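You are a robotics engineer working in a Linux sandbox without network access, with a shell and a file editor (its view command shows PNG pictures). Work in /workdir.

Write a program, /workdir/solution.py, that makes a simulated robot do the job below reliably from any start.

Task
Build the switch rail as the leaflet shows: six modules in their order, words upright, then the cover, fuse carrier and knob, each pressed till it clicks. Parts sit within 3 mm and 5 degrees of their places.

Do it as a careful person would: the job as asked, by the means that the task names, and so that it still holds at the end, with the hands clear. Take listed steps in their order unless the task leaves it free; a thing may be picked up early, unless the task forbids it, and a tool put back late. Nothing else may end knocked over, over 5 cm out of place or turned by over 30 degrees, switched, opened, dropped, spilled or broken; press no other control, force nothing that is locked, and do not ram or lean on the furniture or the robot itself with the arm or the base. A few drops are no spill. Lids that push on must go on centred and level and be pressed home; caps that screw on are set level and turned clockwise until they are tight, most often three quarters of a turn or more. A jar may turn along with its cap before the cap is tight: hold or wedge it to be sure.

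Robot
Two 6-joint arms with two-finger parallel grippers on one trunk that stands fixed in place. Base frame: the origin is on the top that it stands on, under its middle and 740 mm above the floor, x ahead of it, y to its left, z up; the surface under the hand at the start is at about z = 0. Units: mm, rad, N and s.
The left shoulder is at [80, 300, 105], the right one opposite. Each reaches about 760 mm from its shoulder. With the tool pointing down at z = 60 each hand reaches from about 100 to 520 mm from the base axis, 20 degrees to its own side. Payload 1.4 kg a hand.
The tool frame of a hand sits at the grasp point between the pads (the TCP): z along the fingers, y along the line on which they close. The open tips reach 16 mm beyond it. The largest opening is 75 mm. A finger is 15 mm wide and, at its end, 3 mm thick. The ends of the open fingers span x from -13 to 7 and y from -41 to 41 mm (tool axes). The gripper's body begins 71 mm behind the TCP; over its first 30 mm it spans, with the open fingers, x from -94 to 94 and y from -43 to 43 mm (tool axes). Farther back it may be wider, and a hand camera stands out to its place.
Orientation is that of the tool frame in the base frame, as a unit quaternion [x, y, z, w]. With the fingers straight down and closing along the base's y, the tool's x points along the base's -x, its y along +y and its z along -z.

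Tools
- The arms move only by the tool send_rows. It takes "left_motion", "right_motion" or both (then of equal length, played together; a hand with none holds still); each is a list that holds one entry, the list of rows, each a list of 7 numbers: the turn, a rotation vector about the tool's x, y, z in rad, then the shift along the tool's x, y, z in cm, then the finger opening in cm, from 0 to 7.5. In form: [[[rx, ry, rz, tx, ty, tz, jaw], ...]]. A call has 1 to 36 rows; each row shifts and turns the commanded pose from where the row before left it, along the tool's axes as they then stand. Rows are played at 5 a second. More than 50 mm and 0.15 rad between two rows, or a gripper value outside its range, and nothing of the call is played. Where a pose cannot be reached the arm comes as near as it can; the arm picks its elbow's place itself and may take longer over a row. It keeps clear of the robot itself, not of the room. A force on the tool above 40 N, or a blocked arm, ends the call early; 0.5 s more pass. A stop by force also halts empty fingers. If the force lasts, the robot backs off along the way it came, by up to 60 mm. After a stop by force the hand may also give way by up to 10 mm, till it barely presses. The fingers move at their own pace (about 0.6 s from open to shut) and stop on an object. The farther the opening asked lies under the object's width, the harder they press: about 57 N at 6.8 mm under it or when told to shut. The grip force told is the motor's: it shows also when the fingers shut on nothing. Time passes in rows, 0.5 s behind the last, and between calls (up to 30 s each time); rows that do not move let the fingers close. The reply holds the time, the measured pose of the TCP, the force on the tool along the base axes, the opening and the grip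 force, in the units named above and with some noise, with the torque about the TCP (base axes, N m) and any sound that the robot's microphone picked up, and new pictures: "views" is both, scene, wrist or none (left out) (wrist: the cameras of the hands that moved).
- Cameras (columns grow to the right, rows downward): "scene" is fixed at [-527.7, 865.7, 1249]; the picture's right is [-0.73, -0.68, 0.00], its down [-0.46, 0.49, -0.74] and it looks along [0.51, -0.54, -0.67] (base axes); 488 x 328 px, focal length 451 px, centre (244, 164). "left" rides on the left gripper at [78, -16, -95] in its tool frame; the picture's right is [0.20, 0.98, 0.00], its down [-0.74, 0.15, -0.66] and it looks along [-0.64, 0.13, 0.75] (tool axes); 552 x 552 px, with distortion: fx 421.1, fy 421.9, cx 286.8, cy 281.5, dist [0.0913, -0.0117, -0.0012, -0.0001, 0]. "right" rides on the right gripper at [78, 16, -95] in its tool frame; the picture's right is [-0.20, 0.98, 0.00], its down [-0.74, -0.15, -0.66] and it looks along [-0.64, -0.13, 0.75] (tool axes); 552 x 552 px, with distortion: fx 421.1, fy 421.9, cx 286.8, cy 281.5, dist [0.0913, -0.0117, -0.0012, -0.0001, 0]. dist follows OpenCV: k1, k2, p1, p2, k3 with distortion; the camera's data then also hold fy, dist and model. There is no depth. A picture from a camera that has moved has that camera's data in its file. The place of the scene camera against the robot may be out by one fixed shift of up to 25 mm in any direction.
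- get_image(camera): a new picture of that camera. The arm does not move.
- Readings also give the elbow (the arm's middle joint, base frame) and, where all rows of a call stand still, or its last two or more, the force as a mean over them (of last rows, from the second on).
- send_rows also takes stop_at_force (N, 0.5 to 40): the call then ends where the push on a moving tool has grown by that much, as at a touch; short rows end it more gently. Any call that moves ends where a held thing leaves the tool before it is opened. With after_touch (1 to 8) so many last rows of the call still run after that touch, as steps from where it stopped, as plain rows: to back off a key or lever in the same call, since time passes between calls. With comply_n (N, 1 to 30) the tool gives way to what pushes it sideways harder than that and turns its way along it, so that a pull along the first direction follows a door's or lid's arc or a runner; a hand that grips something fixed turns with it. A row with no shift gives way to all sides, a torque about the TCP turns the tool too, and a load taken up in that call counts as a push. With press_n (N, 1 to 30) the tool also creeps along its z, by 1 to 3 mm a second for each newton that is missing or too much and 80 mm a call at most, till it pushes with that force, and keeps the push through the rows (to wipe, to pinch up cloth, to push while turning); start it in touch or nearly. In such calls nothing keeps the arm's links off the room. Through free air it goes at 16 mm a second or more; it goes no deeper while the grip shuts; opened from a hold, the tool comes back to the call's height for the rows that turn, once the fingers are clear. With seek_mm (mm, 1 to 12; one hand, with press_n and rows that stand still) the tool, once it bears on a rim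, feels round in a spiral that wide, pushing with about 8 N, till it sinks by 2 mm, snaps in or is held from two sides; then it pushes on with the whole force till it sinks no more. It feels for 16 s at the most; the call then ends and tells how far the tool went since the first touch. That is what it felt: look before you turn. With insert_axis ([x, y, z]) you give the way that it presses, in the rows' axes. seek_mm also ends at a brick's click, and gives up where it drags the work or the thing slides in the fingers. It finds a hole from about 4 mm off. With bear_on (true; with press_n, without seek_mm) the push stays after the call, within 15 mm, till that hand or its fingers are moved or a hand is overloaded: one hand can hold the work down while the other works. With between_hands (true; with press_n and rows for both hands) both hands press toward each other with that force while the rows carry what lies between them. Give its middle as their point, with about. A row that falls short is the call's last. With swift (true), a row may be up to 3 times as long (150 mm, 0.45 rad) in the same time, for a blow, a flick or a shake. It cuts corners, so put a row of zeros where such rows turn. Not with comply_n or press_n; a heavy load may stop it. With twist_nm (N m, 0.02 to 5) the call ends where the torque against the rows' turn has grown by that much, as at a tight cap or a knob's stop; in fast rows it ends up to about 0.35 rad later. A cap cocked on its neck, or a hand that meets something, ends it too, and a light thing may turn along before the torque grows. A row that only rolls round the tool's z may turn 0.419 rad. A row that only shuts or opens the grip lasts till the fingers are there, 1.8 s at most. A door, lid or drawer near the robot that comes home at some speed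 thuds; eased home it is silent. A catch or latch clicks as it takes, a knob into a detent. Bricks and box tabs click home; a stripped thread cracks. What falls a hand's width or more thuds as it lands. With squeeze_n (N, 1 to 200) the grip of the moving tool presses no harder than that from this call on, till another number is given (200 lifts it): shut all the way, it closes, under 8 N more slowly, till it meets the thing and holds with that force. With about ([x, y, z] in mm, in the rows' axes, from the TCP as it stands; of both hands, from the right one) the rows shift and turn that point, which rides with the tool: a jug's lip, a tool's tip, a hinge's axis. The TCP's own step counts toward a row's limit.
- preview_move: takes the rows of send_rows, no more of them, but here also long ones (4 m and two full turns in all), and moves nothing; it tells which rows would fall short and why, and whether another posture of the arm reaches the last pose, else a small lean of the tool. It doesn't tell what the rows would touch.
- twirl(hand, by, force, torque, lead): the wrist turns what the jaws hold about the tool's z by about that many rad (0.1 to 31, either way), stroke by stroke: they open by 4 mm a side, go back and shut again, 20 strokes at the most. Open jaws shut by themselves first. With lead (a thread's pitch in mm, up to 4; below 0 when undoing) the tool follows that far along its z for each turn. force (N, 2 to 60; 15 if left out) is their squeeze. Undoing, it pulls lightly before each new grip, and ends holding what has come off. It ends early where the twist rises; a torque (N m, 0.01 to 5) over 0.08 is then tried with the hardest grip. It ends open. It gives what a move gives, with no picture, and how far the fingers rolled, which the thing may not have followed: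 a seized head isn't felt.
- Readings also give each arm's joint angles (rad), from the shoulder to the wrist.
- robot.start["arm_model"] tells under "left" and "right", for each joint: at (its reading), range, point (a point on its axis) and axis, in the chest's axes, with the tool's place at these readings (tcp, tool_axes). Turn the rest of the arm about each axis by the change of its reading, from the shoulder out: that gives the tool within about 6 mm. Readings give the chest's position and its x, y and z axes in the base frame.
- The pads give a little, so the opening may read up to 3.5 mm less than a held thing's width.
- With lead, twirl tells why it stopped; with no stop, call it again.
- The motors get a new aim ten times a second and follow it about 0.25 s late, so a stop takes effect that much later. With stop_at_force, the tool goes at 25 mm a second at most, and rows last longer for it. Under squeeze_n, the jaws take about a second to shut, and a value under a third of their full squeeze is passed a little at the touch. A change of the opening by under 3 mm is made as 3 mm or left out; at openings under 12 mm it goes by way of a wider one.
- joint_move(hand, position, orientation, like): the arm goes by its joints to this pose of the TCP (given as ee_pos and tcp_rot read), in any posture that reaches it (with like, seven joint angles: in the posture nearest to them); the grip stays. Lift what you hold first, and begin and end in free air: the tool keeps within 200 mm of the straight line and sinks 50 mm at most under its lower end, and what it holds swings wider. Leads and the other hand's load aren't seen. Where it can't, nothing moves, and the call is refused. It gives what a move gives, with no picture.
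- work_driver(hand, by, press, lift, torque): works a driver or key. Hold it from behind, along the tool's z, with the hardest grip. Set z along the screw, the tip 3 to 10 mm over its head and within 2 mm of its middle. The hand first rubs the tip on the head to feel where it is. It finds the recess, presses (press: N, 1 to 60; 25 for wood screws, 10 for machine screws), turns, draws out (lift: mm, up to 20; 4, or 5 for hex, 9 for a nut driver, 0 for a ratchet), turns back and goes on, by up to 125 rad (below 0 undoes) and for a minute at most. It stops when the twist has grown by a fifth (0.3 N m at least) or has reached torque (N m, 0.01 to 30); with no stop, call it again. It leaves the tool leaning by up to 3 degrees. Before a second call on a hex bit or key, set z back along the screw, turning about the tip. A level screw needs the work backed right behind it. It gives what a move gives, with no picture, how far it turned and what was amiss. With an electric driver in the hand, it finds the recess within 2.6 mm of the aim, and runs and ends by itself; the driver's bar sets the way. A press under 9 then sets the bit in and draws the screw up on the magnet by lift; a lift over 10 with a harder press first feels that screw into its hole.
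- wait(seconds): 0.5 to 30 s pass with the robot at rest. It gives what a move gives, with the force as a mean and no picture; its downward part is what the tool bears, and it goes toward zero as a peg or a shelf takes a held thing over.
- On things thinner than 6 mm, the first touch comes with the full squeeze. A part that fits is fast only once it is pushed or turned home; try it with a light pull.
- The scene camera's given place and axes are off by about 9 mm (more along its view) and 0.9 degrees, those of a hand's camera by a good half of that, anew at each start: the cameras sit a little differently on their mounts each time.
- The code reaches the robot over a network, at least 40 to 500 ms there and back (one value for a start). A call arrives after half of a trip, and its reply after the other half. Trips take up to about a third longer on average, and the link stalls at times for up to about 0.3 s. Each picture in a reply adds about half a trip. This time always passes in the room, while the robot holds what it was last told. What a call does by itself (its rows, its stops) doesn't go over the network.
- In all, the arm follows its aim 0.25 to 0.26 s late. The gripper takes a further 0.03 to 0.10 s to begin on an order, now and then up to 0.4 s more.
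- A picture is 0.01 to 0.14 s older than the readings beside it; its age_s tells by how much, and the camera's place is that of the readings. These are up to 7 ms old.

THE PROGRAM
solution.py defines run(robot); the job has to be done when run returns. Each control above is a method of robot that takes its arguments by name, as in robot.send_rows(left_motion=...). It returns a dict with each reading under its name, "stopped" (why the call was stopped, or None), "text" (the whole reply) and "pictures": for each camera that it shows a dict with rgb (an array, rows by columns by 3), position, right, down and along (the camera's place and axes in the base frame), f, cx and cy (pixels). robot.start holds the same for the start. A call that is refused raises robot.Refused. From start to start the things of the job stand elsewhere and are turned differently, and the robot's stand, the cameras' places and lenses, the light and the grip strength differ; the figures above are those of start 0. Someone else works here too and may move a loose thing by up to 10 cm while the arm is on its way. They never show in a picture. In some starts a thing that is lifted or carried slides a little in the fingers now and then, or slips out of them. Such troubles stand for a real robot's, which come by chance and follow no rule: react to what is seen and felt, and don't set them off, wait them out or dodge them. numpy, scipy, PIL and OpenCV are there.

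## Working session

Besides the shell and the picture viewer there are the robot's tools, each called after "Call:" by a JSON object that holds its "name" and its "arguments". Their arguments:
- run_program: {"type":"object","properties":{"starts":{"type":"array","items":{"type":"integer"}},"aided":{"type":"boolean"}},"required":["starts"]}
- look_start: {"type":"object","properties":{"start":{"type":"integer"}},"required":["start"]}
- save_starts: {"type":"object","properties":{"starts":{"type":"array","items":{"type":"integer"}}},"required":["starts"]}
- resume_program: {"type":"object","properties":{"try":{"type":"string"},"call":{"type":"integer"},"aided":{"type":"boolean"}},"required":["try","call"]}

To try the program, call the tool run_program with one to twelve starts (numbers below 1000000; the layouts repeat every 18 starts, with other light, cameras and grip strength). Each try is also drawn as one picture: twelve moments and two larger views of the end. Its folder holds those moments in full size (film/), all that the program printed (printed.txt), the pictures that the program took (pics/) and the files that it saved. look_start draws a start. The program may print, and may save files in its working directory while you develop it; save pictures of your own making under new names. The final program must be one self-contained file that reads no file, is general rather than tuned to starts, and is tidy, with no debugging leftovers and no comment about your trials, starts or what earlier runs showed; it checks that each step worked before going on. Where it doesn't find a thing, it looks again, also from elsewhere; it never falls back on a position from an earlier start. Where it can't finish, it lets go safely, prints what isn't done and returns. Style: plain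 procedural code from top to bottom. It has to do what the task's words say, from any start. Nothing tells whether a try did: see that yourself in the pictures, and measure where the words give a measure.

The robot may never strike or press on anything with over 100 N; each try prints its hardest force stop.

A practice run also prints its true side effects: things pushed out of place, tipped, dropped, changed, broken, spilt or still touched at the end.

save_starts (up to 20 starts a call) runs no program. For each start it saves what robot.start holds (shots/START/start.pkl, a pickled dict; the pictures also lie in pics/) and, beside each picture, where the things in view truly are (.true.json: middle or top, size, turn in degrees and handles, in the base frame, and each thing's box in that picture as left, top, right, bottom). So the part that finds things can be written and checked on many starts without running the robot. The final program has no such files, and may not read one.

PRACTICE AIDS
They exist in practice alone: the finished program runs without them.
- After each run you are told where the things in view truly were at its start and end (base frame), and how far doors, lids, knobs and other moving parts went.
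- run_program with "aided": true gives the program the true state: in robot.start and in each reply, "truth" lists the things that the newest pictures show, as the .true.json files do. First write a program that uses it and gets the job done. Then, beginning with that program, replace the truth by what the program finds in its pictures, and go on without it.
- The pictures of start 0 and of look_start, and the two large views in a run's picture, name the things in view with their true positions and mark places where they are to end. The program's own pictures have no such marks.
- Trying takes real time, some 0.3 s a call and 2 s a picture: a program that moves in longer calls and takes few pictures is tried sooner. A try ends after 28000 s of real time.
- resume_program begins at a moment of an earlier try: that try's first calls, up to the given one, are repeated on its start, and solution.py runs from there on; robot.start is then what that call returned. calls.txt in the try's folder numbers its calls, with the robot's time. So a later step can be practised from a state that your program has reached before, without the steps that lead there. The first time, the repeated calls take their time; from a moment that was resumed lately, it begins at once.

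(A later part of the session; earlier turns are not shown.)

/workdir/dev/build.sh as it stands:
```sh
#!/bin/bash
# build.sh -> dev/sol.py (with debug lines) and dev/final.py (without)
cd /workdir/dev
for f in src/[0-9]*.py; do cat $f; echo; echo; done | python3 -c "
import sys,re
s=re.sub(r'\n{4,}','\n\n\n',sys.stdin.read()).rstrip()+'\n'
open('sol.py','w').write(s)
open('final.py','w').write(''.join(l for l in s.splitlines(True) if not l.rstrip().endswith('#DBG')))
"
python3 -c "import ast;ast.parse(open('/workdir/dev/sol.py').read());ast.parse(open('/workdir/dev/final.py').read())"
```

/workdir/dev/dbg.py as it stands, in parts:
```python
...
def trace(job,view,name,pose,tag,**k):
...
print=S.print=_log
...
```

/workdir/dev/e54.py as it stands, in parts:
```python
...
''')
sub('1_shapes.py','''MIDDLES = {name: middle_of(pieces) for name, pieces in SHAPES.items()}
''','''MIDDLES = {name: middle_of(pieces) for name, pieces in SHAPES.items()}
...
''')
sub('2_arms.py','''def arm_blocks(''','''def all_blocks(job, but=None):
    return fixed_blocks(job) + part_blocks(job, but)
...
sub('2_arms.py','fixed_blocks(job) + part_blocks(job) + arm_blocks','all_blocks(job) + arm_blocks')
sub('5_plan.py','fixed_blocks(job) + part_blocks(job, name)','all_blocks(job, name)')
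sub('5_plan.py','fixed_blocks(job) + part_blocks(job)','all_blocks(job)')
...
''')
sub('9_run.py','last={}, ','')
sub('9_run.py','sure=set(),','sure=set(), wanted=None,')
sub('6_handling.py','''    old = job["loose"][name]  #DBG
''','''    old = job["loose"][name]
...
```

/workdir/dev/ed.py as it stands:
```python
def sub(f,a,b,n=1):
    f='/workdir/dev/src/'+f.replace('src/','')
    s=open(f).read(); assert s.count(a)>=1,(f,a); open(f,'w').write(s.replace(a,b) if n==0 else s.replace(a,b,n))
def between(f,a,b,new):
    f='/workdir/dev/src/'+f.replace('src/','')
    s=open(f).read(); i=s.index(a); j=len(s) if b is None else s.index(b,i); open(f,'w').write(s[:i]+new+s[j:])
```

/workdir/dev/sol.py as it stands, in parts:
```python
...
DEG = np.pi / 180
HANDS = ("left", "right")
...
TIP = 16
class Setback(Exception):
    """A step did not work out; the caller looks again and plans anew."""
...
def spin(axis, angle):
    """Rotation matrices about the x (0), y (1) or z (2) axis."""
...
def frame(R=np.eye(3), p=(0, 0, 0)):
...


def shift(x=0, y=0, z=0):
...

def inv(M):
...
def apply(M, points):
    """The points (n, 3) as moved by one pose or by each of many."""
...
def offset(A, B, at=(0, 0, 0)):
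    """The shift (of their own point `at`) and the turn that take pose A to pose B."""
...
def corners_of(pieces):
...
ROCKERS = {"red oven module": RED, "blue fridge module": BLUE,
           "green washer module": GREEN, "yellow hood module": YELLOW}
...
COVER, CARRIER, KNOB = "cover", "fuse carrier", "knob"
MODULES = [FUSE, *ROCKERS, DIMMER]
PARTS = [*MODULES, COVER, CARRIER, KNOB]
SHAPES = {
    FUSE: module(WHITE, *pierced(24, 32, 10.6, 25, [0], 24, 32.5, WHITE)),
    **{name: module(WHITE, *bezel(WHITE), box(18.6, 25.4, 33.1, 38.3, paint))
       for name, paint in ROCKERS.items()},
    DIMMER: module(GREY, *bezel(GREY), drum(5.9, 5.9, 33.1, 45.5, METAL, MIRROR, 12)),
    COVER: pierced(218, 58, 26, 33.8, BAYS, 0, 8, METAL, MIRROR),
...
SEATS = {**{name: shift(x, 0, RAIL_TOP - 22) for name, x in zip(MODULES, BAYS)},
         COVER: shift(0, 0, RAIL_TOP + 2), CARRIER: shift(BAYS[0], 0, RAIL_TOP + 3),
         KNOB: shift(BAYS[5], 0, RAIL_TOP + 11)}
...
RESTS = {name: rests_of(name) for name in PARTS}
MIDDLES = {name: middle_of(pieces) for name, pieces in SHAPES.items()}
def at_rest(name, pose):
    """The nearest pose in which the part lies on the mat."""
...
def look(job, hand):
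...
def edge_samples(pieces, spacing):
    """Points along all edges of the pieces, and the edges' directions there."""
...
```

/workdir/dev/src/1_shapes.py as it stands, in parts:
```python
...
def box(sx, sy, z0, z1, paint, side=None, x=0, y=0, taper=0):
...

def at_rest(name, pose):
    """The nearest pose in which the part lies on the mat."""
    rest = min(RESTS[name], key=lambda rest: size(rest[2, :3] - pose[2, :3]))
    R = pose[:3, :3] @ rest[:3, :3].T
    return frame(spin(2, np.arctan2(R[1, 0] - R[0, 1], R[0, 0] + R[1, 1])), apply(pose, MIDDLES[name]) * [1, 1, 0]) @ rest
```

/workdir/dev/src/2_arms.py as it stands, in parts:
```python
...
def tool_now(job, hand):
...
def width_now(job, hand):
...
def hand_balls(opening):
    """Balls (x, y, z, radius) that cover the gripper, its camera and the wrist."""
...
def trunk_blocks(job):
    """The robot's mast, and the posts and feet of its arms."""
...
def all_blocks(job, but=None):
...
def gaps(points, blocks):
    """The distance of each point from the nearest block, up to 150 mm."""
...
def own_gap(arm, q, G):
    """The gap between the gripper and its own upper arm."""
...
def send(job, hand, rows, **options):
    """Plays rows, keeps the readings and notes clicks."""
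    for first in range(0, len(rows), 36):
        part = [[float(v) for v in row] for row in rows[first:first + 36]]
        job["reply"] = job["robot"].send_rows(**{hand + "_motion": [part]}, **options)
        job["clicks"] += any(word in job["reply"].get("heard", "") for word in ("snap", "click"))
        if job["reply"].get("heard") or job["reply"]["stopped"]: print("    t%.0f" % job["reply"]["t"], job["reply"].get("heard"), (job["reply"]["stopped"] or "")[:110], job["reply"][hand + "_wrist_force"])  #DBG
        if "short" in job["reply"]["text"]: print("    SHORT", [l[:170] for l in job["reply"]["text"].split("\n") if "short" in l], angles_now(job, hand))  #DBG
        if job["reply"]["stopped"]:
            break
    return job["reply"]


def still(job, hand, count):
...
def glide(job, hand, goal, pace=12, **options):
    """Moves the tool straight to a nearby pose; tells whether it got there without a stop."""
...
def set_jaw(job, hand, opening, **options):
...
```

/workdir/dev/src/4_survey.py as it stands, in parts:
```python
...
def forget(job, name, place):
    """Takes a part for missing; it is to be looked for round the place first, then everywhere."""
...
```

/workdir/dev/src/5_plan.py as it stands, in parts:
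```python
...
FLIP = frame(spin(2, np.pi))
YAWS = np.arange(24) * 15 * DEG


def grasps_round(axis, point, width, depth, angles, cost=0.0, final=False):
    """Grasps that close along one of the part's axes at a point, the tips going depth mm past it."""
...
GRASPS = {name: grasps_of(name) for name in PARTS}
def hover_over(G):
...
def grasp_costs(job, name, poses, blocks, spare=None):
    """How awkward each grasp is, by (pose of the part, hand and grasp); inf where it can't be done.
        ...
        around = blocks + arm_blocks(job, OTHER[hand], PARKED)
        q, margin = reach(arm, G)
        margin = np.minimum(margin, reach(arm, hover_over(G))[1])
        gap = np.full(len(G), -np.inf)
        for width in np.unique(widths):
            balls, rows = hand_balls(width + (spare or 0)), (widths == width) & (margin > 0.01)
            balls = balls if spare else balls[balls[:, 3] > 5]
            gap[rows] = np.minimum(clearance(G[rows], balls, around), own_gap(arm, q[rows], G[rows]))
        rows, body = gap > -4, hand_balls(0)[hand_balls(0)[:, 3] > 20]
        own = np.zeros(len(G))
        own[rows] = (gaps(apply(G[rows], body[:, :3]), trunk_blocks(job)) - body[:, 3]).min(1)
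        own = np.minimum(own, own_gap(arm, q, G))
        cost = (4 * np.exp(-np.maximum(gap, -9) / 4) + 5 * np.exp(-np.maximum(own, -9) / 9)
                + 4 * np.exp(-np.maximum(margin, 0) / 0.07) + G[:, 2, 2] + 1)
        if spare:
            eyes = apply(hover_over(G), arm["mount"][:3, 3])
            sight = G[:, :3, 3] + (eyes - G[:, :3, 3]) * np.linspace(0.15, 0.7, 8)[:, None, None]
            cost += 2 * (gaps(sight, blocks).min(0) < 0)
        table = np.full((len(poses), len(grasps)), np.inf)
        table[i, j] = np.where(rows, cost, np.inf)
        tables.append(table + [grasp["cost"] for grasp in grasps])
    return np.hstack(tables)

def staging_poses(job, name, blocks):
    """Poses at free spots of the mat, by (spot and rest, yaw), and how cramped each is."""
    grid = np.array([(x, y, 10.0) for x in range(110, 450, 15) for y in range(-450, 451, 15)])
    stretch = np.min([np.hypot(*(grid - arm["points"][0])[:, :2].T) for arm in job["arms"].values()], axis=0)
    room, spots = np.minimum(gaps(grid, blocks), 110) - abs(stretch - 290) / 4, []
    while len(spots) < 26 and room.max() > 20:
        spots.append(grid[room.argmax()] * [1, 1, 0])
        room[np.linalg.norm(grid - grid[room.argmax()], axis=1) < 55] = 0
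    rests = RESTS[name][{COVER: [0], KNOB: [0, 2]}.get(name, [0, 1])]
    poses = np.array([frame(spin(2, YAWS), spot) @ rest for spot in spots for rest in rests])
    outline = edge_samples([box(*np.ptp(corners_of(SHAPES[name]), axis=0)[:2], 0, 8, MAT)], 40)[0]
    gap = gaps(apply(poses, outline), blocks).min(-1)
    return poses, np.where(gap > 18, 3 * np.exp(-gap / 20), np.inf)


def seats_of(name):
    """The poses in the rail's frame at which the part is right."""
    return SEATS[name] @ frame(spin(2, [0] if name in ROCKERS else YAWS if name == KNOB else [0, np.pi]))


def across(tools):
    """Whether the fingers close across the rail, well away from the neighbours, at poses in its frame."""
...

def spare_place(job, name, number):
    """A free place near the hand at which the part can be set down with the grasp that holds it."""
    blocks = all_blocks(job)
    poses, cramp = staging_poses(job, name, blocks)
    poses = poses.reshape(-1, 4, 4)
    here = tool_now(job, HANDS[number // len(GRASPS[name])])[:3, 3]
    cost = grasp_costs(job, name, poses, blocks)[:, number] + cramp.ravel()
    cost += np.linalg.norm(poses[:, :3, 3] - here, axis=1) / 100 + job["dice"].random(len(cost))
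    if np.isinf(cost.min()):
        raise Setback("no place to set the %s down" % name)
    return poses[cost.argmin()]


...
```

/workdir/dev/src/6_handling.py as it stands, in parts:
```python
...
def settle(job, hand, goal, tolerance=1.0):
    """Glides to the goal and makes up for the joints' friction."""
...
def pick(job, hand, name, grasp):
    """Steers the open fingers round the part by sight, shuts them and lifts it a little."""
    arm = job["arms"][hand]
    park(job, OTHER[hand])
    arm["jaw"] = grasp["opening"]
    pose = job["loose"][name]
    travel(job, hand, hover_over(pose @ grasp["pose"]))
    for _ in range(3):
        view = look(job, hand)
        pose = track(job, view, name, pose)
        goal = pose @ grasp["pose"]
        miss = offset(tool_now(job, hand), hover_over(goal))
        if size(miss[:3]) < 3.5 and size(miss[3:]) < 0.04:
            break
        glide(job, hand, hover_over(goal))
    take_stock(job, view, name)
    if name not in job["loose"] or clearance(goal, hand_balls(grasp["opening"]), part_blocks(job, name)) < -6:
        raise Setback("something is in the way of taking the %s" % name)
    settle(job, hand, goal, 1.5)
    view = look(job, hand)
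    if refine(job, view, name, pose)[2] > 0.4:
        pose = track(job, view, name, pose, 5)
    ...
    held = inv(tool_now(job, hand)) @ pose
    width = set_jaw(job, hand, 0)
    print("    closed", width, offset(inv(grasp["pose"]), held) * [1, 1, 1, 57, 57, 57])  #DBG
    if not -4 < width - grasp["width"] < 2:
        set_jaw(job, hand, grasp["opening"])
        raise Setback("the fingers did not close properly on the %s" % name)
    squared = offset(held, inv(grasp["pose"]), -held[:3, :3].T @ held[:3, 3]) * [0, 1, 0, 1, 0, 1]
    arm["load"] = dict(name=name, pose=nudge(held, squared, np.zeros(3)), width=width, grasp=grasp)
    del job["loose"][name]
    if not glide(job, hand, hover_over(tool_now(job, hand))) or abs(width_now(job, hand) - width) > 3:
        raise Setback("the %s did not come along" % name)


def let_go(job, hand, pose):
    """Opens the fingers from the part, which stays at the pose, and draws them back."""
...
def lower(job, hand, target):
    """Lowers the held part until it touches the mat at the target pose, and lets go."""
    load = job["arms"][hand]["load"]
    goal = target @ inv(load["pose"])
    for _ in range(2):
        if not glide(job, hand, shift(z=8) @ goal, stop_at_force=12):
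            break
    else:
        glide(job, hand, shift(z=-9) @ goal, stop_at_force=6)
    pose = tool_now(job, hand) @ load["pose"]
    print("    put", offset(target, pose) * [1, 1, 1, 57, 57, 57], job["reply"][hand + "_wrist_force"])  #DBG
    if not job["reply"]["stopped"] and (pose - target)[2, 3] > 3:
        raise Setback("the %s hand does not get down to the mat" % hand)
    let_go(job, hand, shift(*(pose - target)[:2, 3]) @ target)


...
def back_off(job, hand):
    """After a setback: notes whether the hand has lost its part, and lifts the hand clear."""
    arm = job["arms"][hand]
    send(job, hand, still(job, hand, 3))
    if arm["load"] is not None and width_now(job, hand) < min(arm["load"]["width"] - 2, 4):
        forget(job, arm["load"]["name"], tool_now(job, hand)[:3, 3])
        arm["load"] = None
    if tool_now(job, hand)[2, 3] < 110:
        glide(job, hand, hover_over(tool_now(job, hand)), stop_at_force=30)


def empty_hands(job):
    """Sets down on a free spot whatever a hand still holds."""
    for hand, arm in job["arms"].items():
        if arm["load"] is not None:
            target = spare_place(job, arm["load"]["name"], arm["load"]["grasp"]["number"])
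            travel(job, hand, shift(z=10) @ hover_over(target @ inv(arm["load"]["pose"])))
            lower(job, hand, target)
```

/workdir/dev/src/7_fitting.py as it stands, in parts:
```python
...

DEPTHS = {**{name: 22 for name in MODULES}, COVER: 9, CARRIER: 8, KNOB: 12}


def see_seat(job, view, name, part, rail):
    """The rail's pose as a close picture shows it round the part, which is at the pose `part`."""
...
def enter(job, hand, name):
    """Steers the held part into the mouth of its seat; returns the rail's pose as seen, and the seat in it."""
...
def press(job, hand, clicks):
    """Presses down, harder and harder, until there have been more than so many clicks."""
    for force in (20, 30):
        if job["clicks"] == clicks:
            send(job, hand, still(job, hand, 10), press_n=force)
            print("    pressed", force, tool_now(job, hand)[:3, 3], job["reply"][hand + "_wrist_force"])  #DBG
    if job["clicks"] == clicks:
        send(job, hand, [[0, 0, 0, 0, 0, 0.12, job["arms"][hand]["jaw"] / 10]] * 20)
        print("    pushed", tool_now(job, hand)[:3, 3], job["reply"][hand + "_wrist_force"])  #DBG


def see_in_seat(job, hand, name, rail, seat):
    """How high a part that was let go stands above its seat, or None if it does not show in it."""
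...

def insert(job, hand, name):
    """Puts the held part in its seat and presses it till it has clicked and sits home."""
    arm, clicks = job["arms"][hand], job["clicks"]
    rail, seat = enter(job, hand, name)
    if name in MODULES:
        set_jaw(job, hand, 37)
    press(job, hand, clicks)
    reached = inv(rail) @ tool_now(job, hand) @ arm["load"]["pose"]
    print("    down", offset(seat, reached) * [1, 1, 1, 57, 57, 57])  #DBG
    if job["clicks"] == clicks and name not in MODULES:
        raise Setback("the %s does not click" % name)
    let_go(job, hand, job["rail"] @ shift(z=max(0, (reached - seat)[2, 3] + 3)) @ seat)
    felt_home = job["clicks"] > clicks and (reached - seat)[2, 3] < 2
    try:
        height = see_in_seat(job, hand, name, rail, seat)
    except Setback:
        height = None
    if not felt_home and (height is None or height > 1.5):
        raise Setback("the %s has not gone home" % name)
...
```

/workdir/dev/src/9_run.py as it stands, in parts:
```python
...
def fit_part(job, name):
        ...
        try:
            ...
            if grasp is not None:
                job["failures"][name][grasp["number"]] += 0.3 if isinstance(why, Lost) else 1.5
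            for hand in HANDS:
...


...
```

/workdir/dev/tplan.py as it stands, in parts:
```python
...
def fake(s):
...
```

```bash
cd /workdir/dev && python3 - <<'E'
from ed import *
# --- planner: leaning releases, steeper clearance, cross-reach
sub('5_plan.py','''        rows, body = gap > -4, hand_balls(0)[hand_balls(0)[:, 3] > 20]
        own = np.zeros(len(G))
        own[rows] = (gaps(apply(G[rows], body[:, :3]), trunk_blocks(job)) - body[:, 3]).min(1)
        own = np.minimum(own, own_gap(arm, q, G))
        cost = (4 * np.exp(-np.maximum(gap, -9) / 4) + 5 * np.exp(-np.maximum(own, -9) / 9)
''','''        rows, body = gap > -4, hand_balls(0)[hand_balls(0)[:, 3] > 20]
        own = np.zeros(len(G))
        own[rows] = (gaps(apply(G[rows], body[:, :3]), trunk_blocks(job)) - body[:, 3]).min(1)
        own = np.minimum(np.minimum(own, own_gap(arm, q, G)), 100 * (ACROSS - q[:, 0]))
        cost = (7 * np.exp(-np.maximum(gap, -9) / 3.5) + 5 * np.exp(-np.maximum(own, -9) / 9)
''')
sub('5_plan.py','''YAWS = np.arange(24) * 15 * DEG
''','''YAWS = np.arange(24) * 15 * DEG
ACROSS = 1.35  # Swung farther inward than this, an arm comes too near the trunk.
LEANS = [(axis, sign * angle * DEG) for angle in (12, 28) for axis in (1, 0) for sign in (1, -1)]
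''')
between('5_plan.py','def spare_place(',None,'''def leaning(name, poses, axis, angle):
    """The poses tipped about one of the part's axes, so that it still touches the mat."""
    tipped = poses @ shift(*MIDDLES[name]) @ frame(spin(axis, angle)) @ shift(*-MIDDLES[name])
    tipped[:, 2, 3] -= apply(tipped, corners_of(SHAPES[name]))[..., 2].min(1)
    return tipped


def spare_place(job, name, number):
    """A free place near the hand at which the part can be set down with the grasp that holds it."""
    blocks = all_blocks(job)
    poses, cramp = staging_poses(job, name, blocks)
    poses = poses.reshape(-1, 4, 4)
    here = tool_now(job, HANDS[number // len(GRASPS[name])])[:3, 3]
    extra = cramp.ravel() + np.linalg.norm(poses[:, :3, 3] - here, axis=1) / 100 + job["dice"].random(len(poses))
    for axis, angle in [(0, 0), *LEANS]:
        tipped = leaning(name, poses, axis, angle)
        cost = grasp_costs(job, name, tipped, blocks)[:, number] + extra
        if np.isfinite(cost.min()):
            return tipped[cost.argmin()]
    raise Setback("there is no place to set the %s down" % name)


def best_regrasp(job, name, first, finish, blocks):
    """The cost, grasp and pose on the mat of the best way to the seat that sets the part down on the way.

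    Where no hand can turn the part far enough, it is let go at a lean from which it tips the rest of the way.
    """
    poses, cramp = staging_poses(job, name, blocks)
    poses = poses.reshape(-1, 4, 4)
    table = grasp_costs(job, name, poses, blocks) + cramp.reshape(-1, 1)
    regrasp = lambda to_go: np.minimum(to_go, 3 + (table + (table + to_go[:, None]).min(0)).min(1))
    to_go = regrasp(regrasp(regrasp((table + finish).min(1))))
    if name in ROCKERS and name not in job["read"]:
        upright = poses[:, 2, 2] > 0.9
        either = (to_go + np.roll(to_go.reshape(cramp.shape), 12, axis=1).ravel()) / 2
        to_go = np.where(upright, either, regrasp(regrasp(np.where(upright, either, np.inf))))
    ends = job["loose"][name], job["rail"] @ SEATS[name]
    to_go = np.minimum(to_go, 40 + job["dice"].random(len(poses)) - 15 * poses[:, 2, 2])
    to_go += sum(np.linalg.norm(poses[:, :3, 3] - end[:3, 3], axis=1) for end in ends) / 500
    best = (np.inf, None, None)
    for axis, angle in [(0, 0), *LEANS]:
        tipped = leaning(name, poses, axis, angle)
        if angle:
            table = grasp_costs(job, name, tipped, blocks) + cramp.reshape(-1, 1) + 20 * abs(angle)
        total = 3 + first + table + to_go[:, None]
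        spot, choice = np.unravel_index(total.argmin(), total.shape)
        if total[spot, choice] < best[0]:
            best = (total[spot, choice], choice, tipped[spot])
        if best[0] < 25:
            break
    return best


def plan(job, name):
    """The next step of the best way to seat the part: hand, grasp, and where to put it (None: its seat)."""
    pose, blocks, grasps = job["loose"][name], all_blocks(job, name), GRASPS[name]
    fit = across(seats_of(name)[:, None] @ [grasp["pose"] for grasp in grasps]) & [grasp["final"] for grasp in grasps]
    finish = np.where(np.tile(fit, 2), grasp_costs(job, name, job["rail"] @ seats_of(name), blocks), np.inf).min(0)
    wide, narrow = (grasp_costs(job, name, pose[None], blocks, spare)[0] for spare in (14, 7))
    first = np.minimum(wide, narrow + 1) + job["failures"][name]
    ways = [((first + finish).min(), (first + finish).argmin(), None)]
    if ways[0][0] > 3:
        ways.append(best_regrasp(job, name, first, finish, blocks))
    cost, choice, target = min(ways, key=lambda way: way[0])
    if np.isinf(cost):
        job["sure"].discard(name)
        raise Setback("there is no way to take the %s where it lies" % name)
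    job["dbg"], job["dbg1"] = cost, first[choice]  #DBG
    grasp = grasps[choice % len(grasps)]
    opening = grasp["width"] + (14 if wide[choice] <= narrow[choice] + 1 else 7)
    return HANDS[choice // len(grasps)], dict(grasp, opening=opening, number=choice), target


def blame(job, name, grasp, cost):
    """Makes a grasp that has failed, and those like it, cost more for that hand."""
    alike = [np.trace(other["pose"][:3, :3] @ grasp["pose"][:3, :3].T) for other in GRASPS[name]]
    failures = job["failures"][name].reshape(2, -1)
    failures[grasp["number"] // len(alike)] += cost * np.clip(2 * np.array(alike) - 5, 0, 1)
''')
sub('9_run.py','''job["failures"][name][grasp["number"]] += 0.3 if isinstance(why, Lost) else 1.5''','''blame(job, name, grasp, 0.4 if isinstance(why, Lost) else 2.5)''')
# --- handling
sub('6_handling.py','''    let_go(job, hand, shift(*(pose - target)[:2, 3]) @ target)''','''    let_go(job, hand, at_rest(load["name"], shift(*(pose - target)[:2, 3]) @ target))''')
sub('6_handling.py','''    send(job, hand, still(job, hand, 3))
    if arm["load"] is not None and width_now(job, hand) < min(arm["load"]["width"] - 2, 4):
        forget(job, arm["load"]["name"], tool_now(job, hand)[:3, 3])
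''','''    if send(job, hand, still(job, hand, 3))["stopped"]:
        send(job, hand, still(job, hand, 3))
    if arm["load"] is not None and width_now(job, hand) < min(arm["load"]["width"] - 2, 4):
        print("    SLIP", arm["load"]["name"], "at", tool_now(job, hand)[:3, 3], "after %.1f s" % (job["reply"]["t"] - job.get("t0", 0)))  #DBG
        forget(job, arm["load"]["name"], tool_now(job, hand)[:3, 3])
        job["failures"][arm["load"]["name"]][:] = 0
''')
sub('6_handling.py','''    del job["loose"][name]
    if not glide''','''    del job["loose"][name]
    job["t0"] = job["reply"]["t"]  #DBG
    if not glide''')
sub('2_arms.py','''        job["clicks"] += any(word in job["reply"].get("heard", "") for word in ("snap", "click"))
''','''        heard = job["reply"].get("heard", "")
        job["clicks"] += heard.count("snap") + heard.count("click") - heard.count("pop")
''')
sub('2_arms.py','Plays rows, keeps the readings and notes clicks.','Plays rows, keeps the readings and counts the catches that are heard to take and to let go.')
# --- fitting
sub('7_fitting.py','''DEPTHS = {**{name: 22 for name in MODULES}, COVER: 9, CARRIER: 8, KNOB: 12}
''','''# How far each part sinks from the mouth of its seat; the opening and height at which the tips press on it.
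DEPTHS = {**dict.fromkeys(MODULES, 22), COVER: 9, CARRIER: 8, KNOB: 12}
SHOULDERS = {**dict.fromkeys(MODULES, (37, 24)), COVER: (44, 8), CARRIER: (12, 19), KNOB: (12, 18)}
''')
sub('7_fitting.py','job["clicks"] == clicks','job["clicks"] <= clicks',0)
between('7_fitting.py','def insert(',None,'''def press_on_top(job, hand, name, seat, grip, clicks):
    """Presses with the fingertips on a part in its seat (a pose as seen); grip is the tool's pose on the part."""
    opening, height = SHOULDERS[name]
    goal = seat @ frame(grip[:3, :3], (0, 0, height + TIP))
    set_jaw(job, hand, opening)
    settle(job, hand, shift(z=DEPTHS[name] + 2) @ goal)
    send(job, hand, still(job, hand, 12), press_n=5)
    press(job, hand, clicks)
    glide(job, hand, hover_over(goal))


def insert(job, hand, name):
    """Puts the held part in its seat and presses it till it has clicked and sits home."""
    load, clicks = job["arms"][hand]["load"], job["clicks"]
    rail, seat = enter(job, hand, name)
    if name in MODULES:
        set_jaw(job, hand, SHOULDERS[name][0])
    press(job, hand, clicks)
    height = (inv(rail) @ tool_now(job, hand) @ load["pose"] - seat)[2, 3]
    print("    down", offset(seat, inv(rail) @ tool_now(job, hand) @ load["pose"]) * [1, 1, 1, 57, 57, 57])  #DBG
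    if job["clicks"] <= clicks and name not in MODULES:
        raise Setback("the %s does not click" % name)
    let_go(job, hand, job["rail"] @ shift(z=max(0, height + 3)) @ seat)
    for _ in range(3):
        if job["clicks"] <= clicks:
            press_on_top(job, hand, name, rail @ seat, load["grasp"]["pose"], clicks)
    seen = see_in_seat(job, hand, name, rail, seat)
    clicked, felt_home, seen_home = job["clicks"] > clicks, height < 2, seen is not None and seen < 1.5
    if clicked + felt_home + seen_home < 2:
        raise Setback("the %s has not gone home" % name)
    del job["loose"][name]
    job["seated"].append(name)
''')
sub('7_fitting.py','''    view = look(job, hand)
    rail = see_seat(job, view, name, rail @ seat, rail)
    sight =''','''    view = look(job, hand)
    try:
        rail = see_seat(job, view, name, rail @ seat, rail)
    except Setback:
        return None
    sight =''')
E
./build.sh; cat tplan.py | tail -22
```

```text
    job['rail']=S.frame(S.spin(2,-np.pi/2),(c[0]-215,c[1]-500,0))
    for n in ('rail housing carton','rail module carton'):
        t=T[n]; job['furniture'].append(('carton',S.frame(S.spin(2,np.radians(t['yaw'])),(*t['centre'][:2],0))))
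    t=T['switch rail leaflet']; job['furniture'].append(('leaflet',S.frame(S.spin(2,np.radians(t['yaw'])),(*t['centre'][:2],0))@S.shift(0,-96.5,0)))
    return job
if __name__=='__main__':
  for s in map(int,sys.argv[1:]):
    job=fake(s); t0=time.time(); print('start',s,'missing',[n for n in S.PARTS if n not in job['loose']])
    for n in S.PARTS:
        if n not in job['loose']: continue
        out=[]
        for k in range(6):
            M=job['loose'][n]
            if M[2,2]>.9 and n in S.ROCKERS: job['read'].add(n)
            try: h,g,tg=S.plan(job,n); c=job['dbg1']
            except S.Setback as e: out.append('FAIL '+str(e)+str(M[:2,3])); break
            G=M@g['pose']; tilt=lambda G:np.degrees(np.arccos(-G[2,2]))*np.sign(G[2,0])
            if tg is None: out.append('%s seat c%.1f'%(h[0],c)); break
            out.append('%s w%d/%d %+.0f>%+.0f (%d,%d) c%.1f T%.1f'%(h[0],g['width'],g['opening'],tilt(G),tilt(tg@g['pose']),*tg[:2,3],c,job['dbg'])); job['loose'][n]=tg
        print('  %-6s'%n[:6],' | '.join(out))
        del job['loose'][n]; job['seated'].append(n)
    print('  time',time.time()-t0)
```

```bash
cd /workdir/dev && python3 - <<'E'
from ed import *
sub('7_fitting.py','''    for _ in range(3):
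        if job["clicks"] <= clicks:
            press_on_top(job, hand, name, rail @ seat, load["grasp"]["pose"], clicks)
    seen = see_in_seat(job, hand, name, rail, seat)
''','''    seen = see_in_seat(job, hand, name, rail, seat)
    for _ in range(3):
        if job["clicks"] <= clicks and seen is not None:
            height = press_on_top(job, hand, name, rail @ seat, load["grasp"]["pose"], clicks)
            seen = see_in_seat(job, hand, name, rail, seat)
''')
sub('7_fitting.py','''    """Presses with the fingertips on a part in its seat (a pose as seen); grip is the tool's pose on the part."""''','''    """Presses with the fingertips, turned as in the grip, on a part in its seat; returns how high it stays."""''')
sub('7_fitting.py','''    press(job, hand, clicks)
    glide(job, hand, hover_over(goal))
''','''    press(job, hand, clicks)
    height = (tool_now(job, hand) - goal)[2, 3]
    glide(job, hand, hover_over(goal))
    return height
''')
E
./build.sh; sed -i "s/job\['loose'\]\[n\]=tg$/job['loose'][n]=S.at_rest(n,tg)/" tplan.py; cat > tplan2.py <<'E'
from tplan import *
import builtins; P=builtins.print
def seq(job,n):
    out=[]
    for k in range(7):
        M=job['loose'][n]
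        if M[2,2]>.9 and n in S.ROCKERS: job['read'].add(n)
        try: h,g,tg=S.plan(job,n); c=job['dbg1']
        except S.Setback as e: out.append('FAIL'); break
        if tg is None: out.append('%s seat c%.1f'%(h[0],c)); break
        out.append('%s w%d >%.0f c%.1f T%.0f'%(h[0],g['width'],np.degrees(np.arccos(np.clip(tg[2,2],-1,1))),c,job['dbg'])); job['loose'][n]=S.at_rest(n,tg)
    return out
if __name__=='__main__':
  rng=np.random.default_rng(0)
  for n in (S.PARTS[1],S.FUSE,S.DIMMER,S.CARRIER,S.KNOB):
    for i,r in enumerate(S.RESTS[n]):
        if i==0 or (n!=S.KNOB and i in(2,4,6)) or (n in(S.FUSE,S.DIMMER) and i!=5): continue
        job=fake(3); job['loose']={n:S.frame(S.spin(2,rng.uniform(0,6.3)),(230,-220,0))@r}; t0=time.time()
        P(n[:6],i,' | '.join(seq(job,n)),'%.0fs'%(time.time()-t0))
E
python3 tplan2.py
```

```text
red ov 1 l w46 >0 c0.7 T6 | l seat c0.0 2s
red ov 3 r w28 >0 c2.0 T14 | l w46 >0 c0.0 T4 | l seat c0.0 4s
red ov 5 FAIL 10s
white  5 FAIL 10s
grey d 5 FAIL 10s
fuse c 1 r w27 >90 c0.3 T13 | l w27 >0 c1.4 T9 | l seat c0.0 3s
fuse c 3 r w27 >90 c0.7 T13 | l w27 >0 c1.5 T10 | l seat c0.0 3s
fuse c 5 r w16 >12 c5.5 T16 | l seat c1.3 4s
fuse c 7 FAIL 9s
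knob 1 r w27 >102 c2.2 T20 | r w27 >0 c4.5 T10 | r seat c0.0 8s
knob 2 r w27 >90 c0.4 T12 | r w27 >0 c3.6 T9 | r seat c0.0 6s
```

```bash
cd /workdir/dev && python3 - <<'E'
from tplan import *
import builtins; P=builtins.print
n=S.FUSE; job=fake(3); pose=S.frame(S.spin(2,1.),(230,-220,0))@S.RESTS[n][5]; job['loose']={n:pose}; blocks=S.all_blocks(job,n)
first=S.grasp_costs(job,n,pose[None],blocks,14)[0]; P(np.isfinite(first).sum(),first.min())
poses,cramp=S.staging_poses(job,n,blocks); poses=poses.reshape(-1,4,4)
G=S.GRASPS[n]
P([(G[i%len(G)]['width'],round(np.degrees(np.arccos(-(pose@G[i%len(G)]['pose'])[2,2])))) for i in np.flatnonzero(np.isfinite(first))][:60])
for ax,a in S.LEANS:
    t=S.grasp_costs(job,n,S.leaning(n,poses,ax,a),blocks); P(ax,round(a*57),np.isfinite(t).sum(),(t+first).min())
E
```

```text
19 0.18003107188968304
[(28, 23), (46, 0), (46, 8), (46, 15), (46, 23), (46, 23), (46, 15), (46, 8), (28, 0), (28, 0), (28, 8), (28, 8), (28, 15), (28, 15), (28, 23), (28, 23), (28, 23), (28, 15), (28, 8)]
1 12 24399 inf
1 -12 28095 inf
0 12 26713 inf
0 -12 26730 inf
1 28 24290 inf
1 -28 23980 33.33472131842383
0 28 26724 inf
0 -28 26743 inf
```

```bash
cd /workdir/dev && python3 - <<'E'
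from ed import *
sub('5_plan.py','''LEANS = [(axis, sign * angle * DEG) for angle in (12, 28) for axis in (1, 0) for sign in (1, -1)]''','''LEANS = [(0, 0)] + [(axis, sign * angle * DEG) for angle in (12, 28) for axis in (1, 0) for sign in (1, -1)]''')
between('5_plan.py','def staging_poses(','def seats_of(','''def staging_poses(job, name, now, blocks):
    """Poses at free spots of the mat, at every yaw, in the usual rests and that nearest to the pose now.

    Also returns how cramped each is.
    """
    grid = np.array([(x, y, 10.0) for x in range(110, 450, 15) for y in range(-450, 451, 15)])
    stretch = np.min([np.hypot(*(grid - arm["points"][0])[:, :2].T) for arm in job["arms"].values()], axis=0)
    room, spots = np.minimum(gaps(grid, blocks), 110) - abs(stretch - 290) / 4, []
    while len(spots) < 26 and room.max() > 20:
        spots.append(grid[room.argmax()] * [1, 1, 0])
        room[np.linalg.norm(grid - grid[room.argmax()], axis=1) < 55] = 0
    rests = RESTS[name][sorted({0, nearest_rest(name, now), {COVER: 0, KNOB: 2}.get(name, 1)})]
    poses = np.vstack([frame(spin(2, YAWS), spot) @ rest for spot in spots for rest in rests])
    outline = edge_samples([box(*np.ptp(corners_of(SHAPES[name]), axis=0)[:2], 0, 8, MAT)], 40)[0]
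    gap = gaps(apply(poses, outline), blocks).min(-1)
    return poses, np.where(gap > 18, 3 * np.exp(-gap / 20), np.inf)


''')
between('5_plan.py','def leaning(','def plan(','''def releases(job, name, poses, blocks, leans):
    """The poses tipped by each lean, from which the part falls into them, and the costs of each grasp there."""
    middle, upright = shift(*MIDDLES[name]), poses[:, 2, 2] > 0.9
    tipped = np.array([poses @ middle @ frame(spin(axis, angle)) @ inv(middle) for axis, angle in leans])
    tipped[..., 2, 3] -= apply(tipped, corners_of(SHAPES[name]))[..., 2].min(-1)
    return tipped, np.array([grasp_costs(job, name, some, blocks)
                             + np.where(upright & (abs(angle) > 0.3), np.inf, 15 * abs(angle))[:, None]
                             for some, (_, angle) in zip(tipped, leans)])


def spare_place(job, hand):
    """A free place near the hand at which it can set down what it holds."""
    load, tool, blocks = job["arms"][hand]["load"], tool_now(job, hand), all_blocks(job)
    poses, cramp = staging_poses(job, load["name"], tool @ load["pose"], blocks)
    cramp += np.linalg.norm(poses[:, :3, 3] - tool[:3, 3], axis=1) / 100 + job["dice"].random(len(poses))
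    for leans in (LEANS[:1], LEANS):
        tipped, costs = releases(job, load["name"], poses, blocks, leans)
        costs = costs[..., load["grasp"]["number"]] + cramp
        if np.isfinite(costs.min()):
            return tipped[np.unravel_index(costs.argmin(), costs.shape)]
    raise Setback("there is no place to set the %s down" % load["name"])


def best_regrasp(job, name, first, finish, blocks, leans):
    """The cost, first grasp and next pose of the best way to the seat that sets the part down on the way."""
    poses, cramp = staging_poses(job, name, job["loose"][name], blocks)
    tipped, costs = releases(job, name, poses, blocks, leans)
    taking, putting = costs[0] + cramp[:, None], costs.min(0) + cramp[:, None]
    regrasp = lambda to_go: np.minimum(to_go, 3 + (taking + (putting + to_go[:, None]).min(0)).min(1))
    to_go = regrasp(regrasp(regrasp((taking + finish).min(1))))
    if name in ROCKERS and name not in job["read"]:
        upright = poses[:, 2, 2] > 0.9
        either = (to_go + np.roll(to_go.reshape(-1, len(YAWS)), len(YAWS) // 2, axis=1).ravel()) / 2
        to_go = np.where(upright, either, regrasp(regrasp(regrasp(np.where(upright, either, np.inf)))))
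    ends = job["loose"][name], job["rail"] @ SEATS[name]
    way = sum(np.linalg.norm(poses[:, :3, 3] - end[:3, 3], axis=1) for end in ends)
    total = 3 + first + putting + (to_go + way / 500)[:, None]
    spot, choice = np.unravel_index(total.argmin(), total.shape)
    return total[spot, choice], choice, tipped[costs[:, spot, choice].argmin(), spot]


''')
sub('5_plan.py','''    if ways[0][0] > 3:
        ways.append(best_regrasp(job, name, first, finish, blocks))
''','''    for leans, enough in ((LEANS[:1], 3), (LEANS, 16)):
        if min(way[0] for way in ways) > enough:
            ways.append(best_regrasp(job, name, first, finish, blocks, leans))
''')
between('1_shapes.py','def at_rest(',None,'''def nearest_rest(name, pose):
    return int(np.argmax(RESTS[name][:, 2, :3] @ pose[2, :3]))


def at_rest(name, pose):
    """The nearest pose in which the part lies on the mat."""
    rest = RESTS[name][nearest_rest(name, pose)]
    R = pose[:3, :3] @ rest[:3, :3].T
    yaw = np.arctan2(R[1, 0] - R[0, 1], R[0, 0] + R[1, 1])
    return frame(spin(2, yaw), apply(pose, MIDDLES[name]) * [1, 1, 0]) @ rest
''')
sub('6_handling.py','''spare_place(job, arm["load"]["name"], arm["load"]["grasp"]["number"])''','spare_place(job, hand)')
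E
./build.sh; python3 tplan2.py; python3 tplan.py $(seq 0 17) > plan_all.txt; grep -c "" plan_all.txt; grep -n "FAIL\|c[4-9]\.\|c[0-9][0-9]\." plan_all.txt | cut -c1-200; grep time plan_all.txt | awk '{printf "%.0f ",$2}'
```

```text
red ov 1 l w46 >0 c0.7 T6 | l seat c0.0 2s
red ov 3 r w28 >82 c0.8 T10 | l w28 >0 c1.1 T7 | l seat c0.0 5s
red ov 5 r w46 >180 c0.4 T15 | r w46 >94 c0.5 T12 | l w46 >0 c0.5 T5 | l seat c0.0 34s
white  5 r w46 >180 c0.3 T20 | r w46 >110 c0.2 T17 | l w46 >0 c0.6 T5 | l seat c0.1 33s
grey d 5 FAIL 16s
fuse c 1 r w27 >90 c0.3 T13 | l w27 >0 c1.4 T9 | l seat c0.0 3s
fuse c 3 r w27 >70 c0.7 T9 | l w27 >0 c0.6 T5 | l seat c0.0 4s
fuse c 5 r w16 >90 c0.7 T13 | l w16 >0 c1.0 T9 | l seat c0.1 4s
fuse c 7 r w27 >180 c0.7 T26 | r w27 >118 c0.4 T22 | l w27 >0 c1.4 T9 | l seat c0.0 30s
knob 1 r w27 >102 c2.2 T17 | r w27 >0 c4.5 T10 | r seat c0.0 26s
knob 2 r w27 >90 c0.4 T12 | r w27 >0 c3.6 T9 | r seat c0.0 7s
191
19:  fuse c l seat c4.7
51:  fuse c l w27/41 -23>-23 (380,-90) c21.7 T26.6 | r seat c0.0
66:  red ov l w38/52 -31>-31 (351,234) c4.6 T15.1 | l w46/60 -45>+38 (380,270) c0.6 T4.9 | l seat c0.0
101:  grey d r w46/53 -30>-30 (290,-292) c6.7 T16.0 | r w46/60 +37>-45 (290,-315) c0.6 T4.5 | r seat c0.0
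103:  fuse c l seat c5.4
113:  fuse c r w16/23 -30>-30 (365,-150) c4.7 T10.8 | r seat c0.0
120:  green  r w46/60 -7>-7 (294,-236) c6.8 T14.9 | r w46/60 +37>-45 (350,-240) c0.6 T5.1 | r seat c0.0
124:  fuse c r w16/30 -15>-15 (380,60) c4.4 T10.1 | l seat c0.1
189:  fuse c l seat c4.0
190:  knob   r seat c4.6
21 23 23 18 35 16 19 28 19 36 18 25 26 19 20 17 22 22 /workdir/dev/tplan.py:32: RuntimeWarning: invalid value encountered in arccos
  G=M@g['pose']; tilt=lambda G:np.degrees(np.arccos(-G[2,2]))*np.sign(G[2,0])
```

```bash
cd /workdir; wc -l dev/src/*.py dev/final.py; ls runs 2>/dev/null | tail -5; ls
```

```text
   261 dev/src/1_shapes.py
   309 dev/src/2_arms.py
   253 dev/src/3_vision.py
   491 dev/src/4_survey.py
   179 dev/src/5_plan.py
   191 dev/src/6_handling.py
   132 dev/src/7_fitting.py
    67 dev/src/9_run.py
  1861 dev/final.py
  3744 total
030_start44
031_start44
032_start44
033_start45
034_start45
dev
pics
runs
shots
solution.py
start0
```

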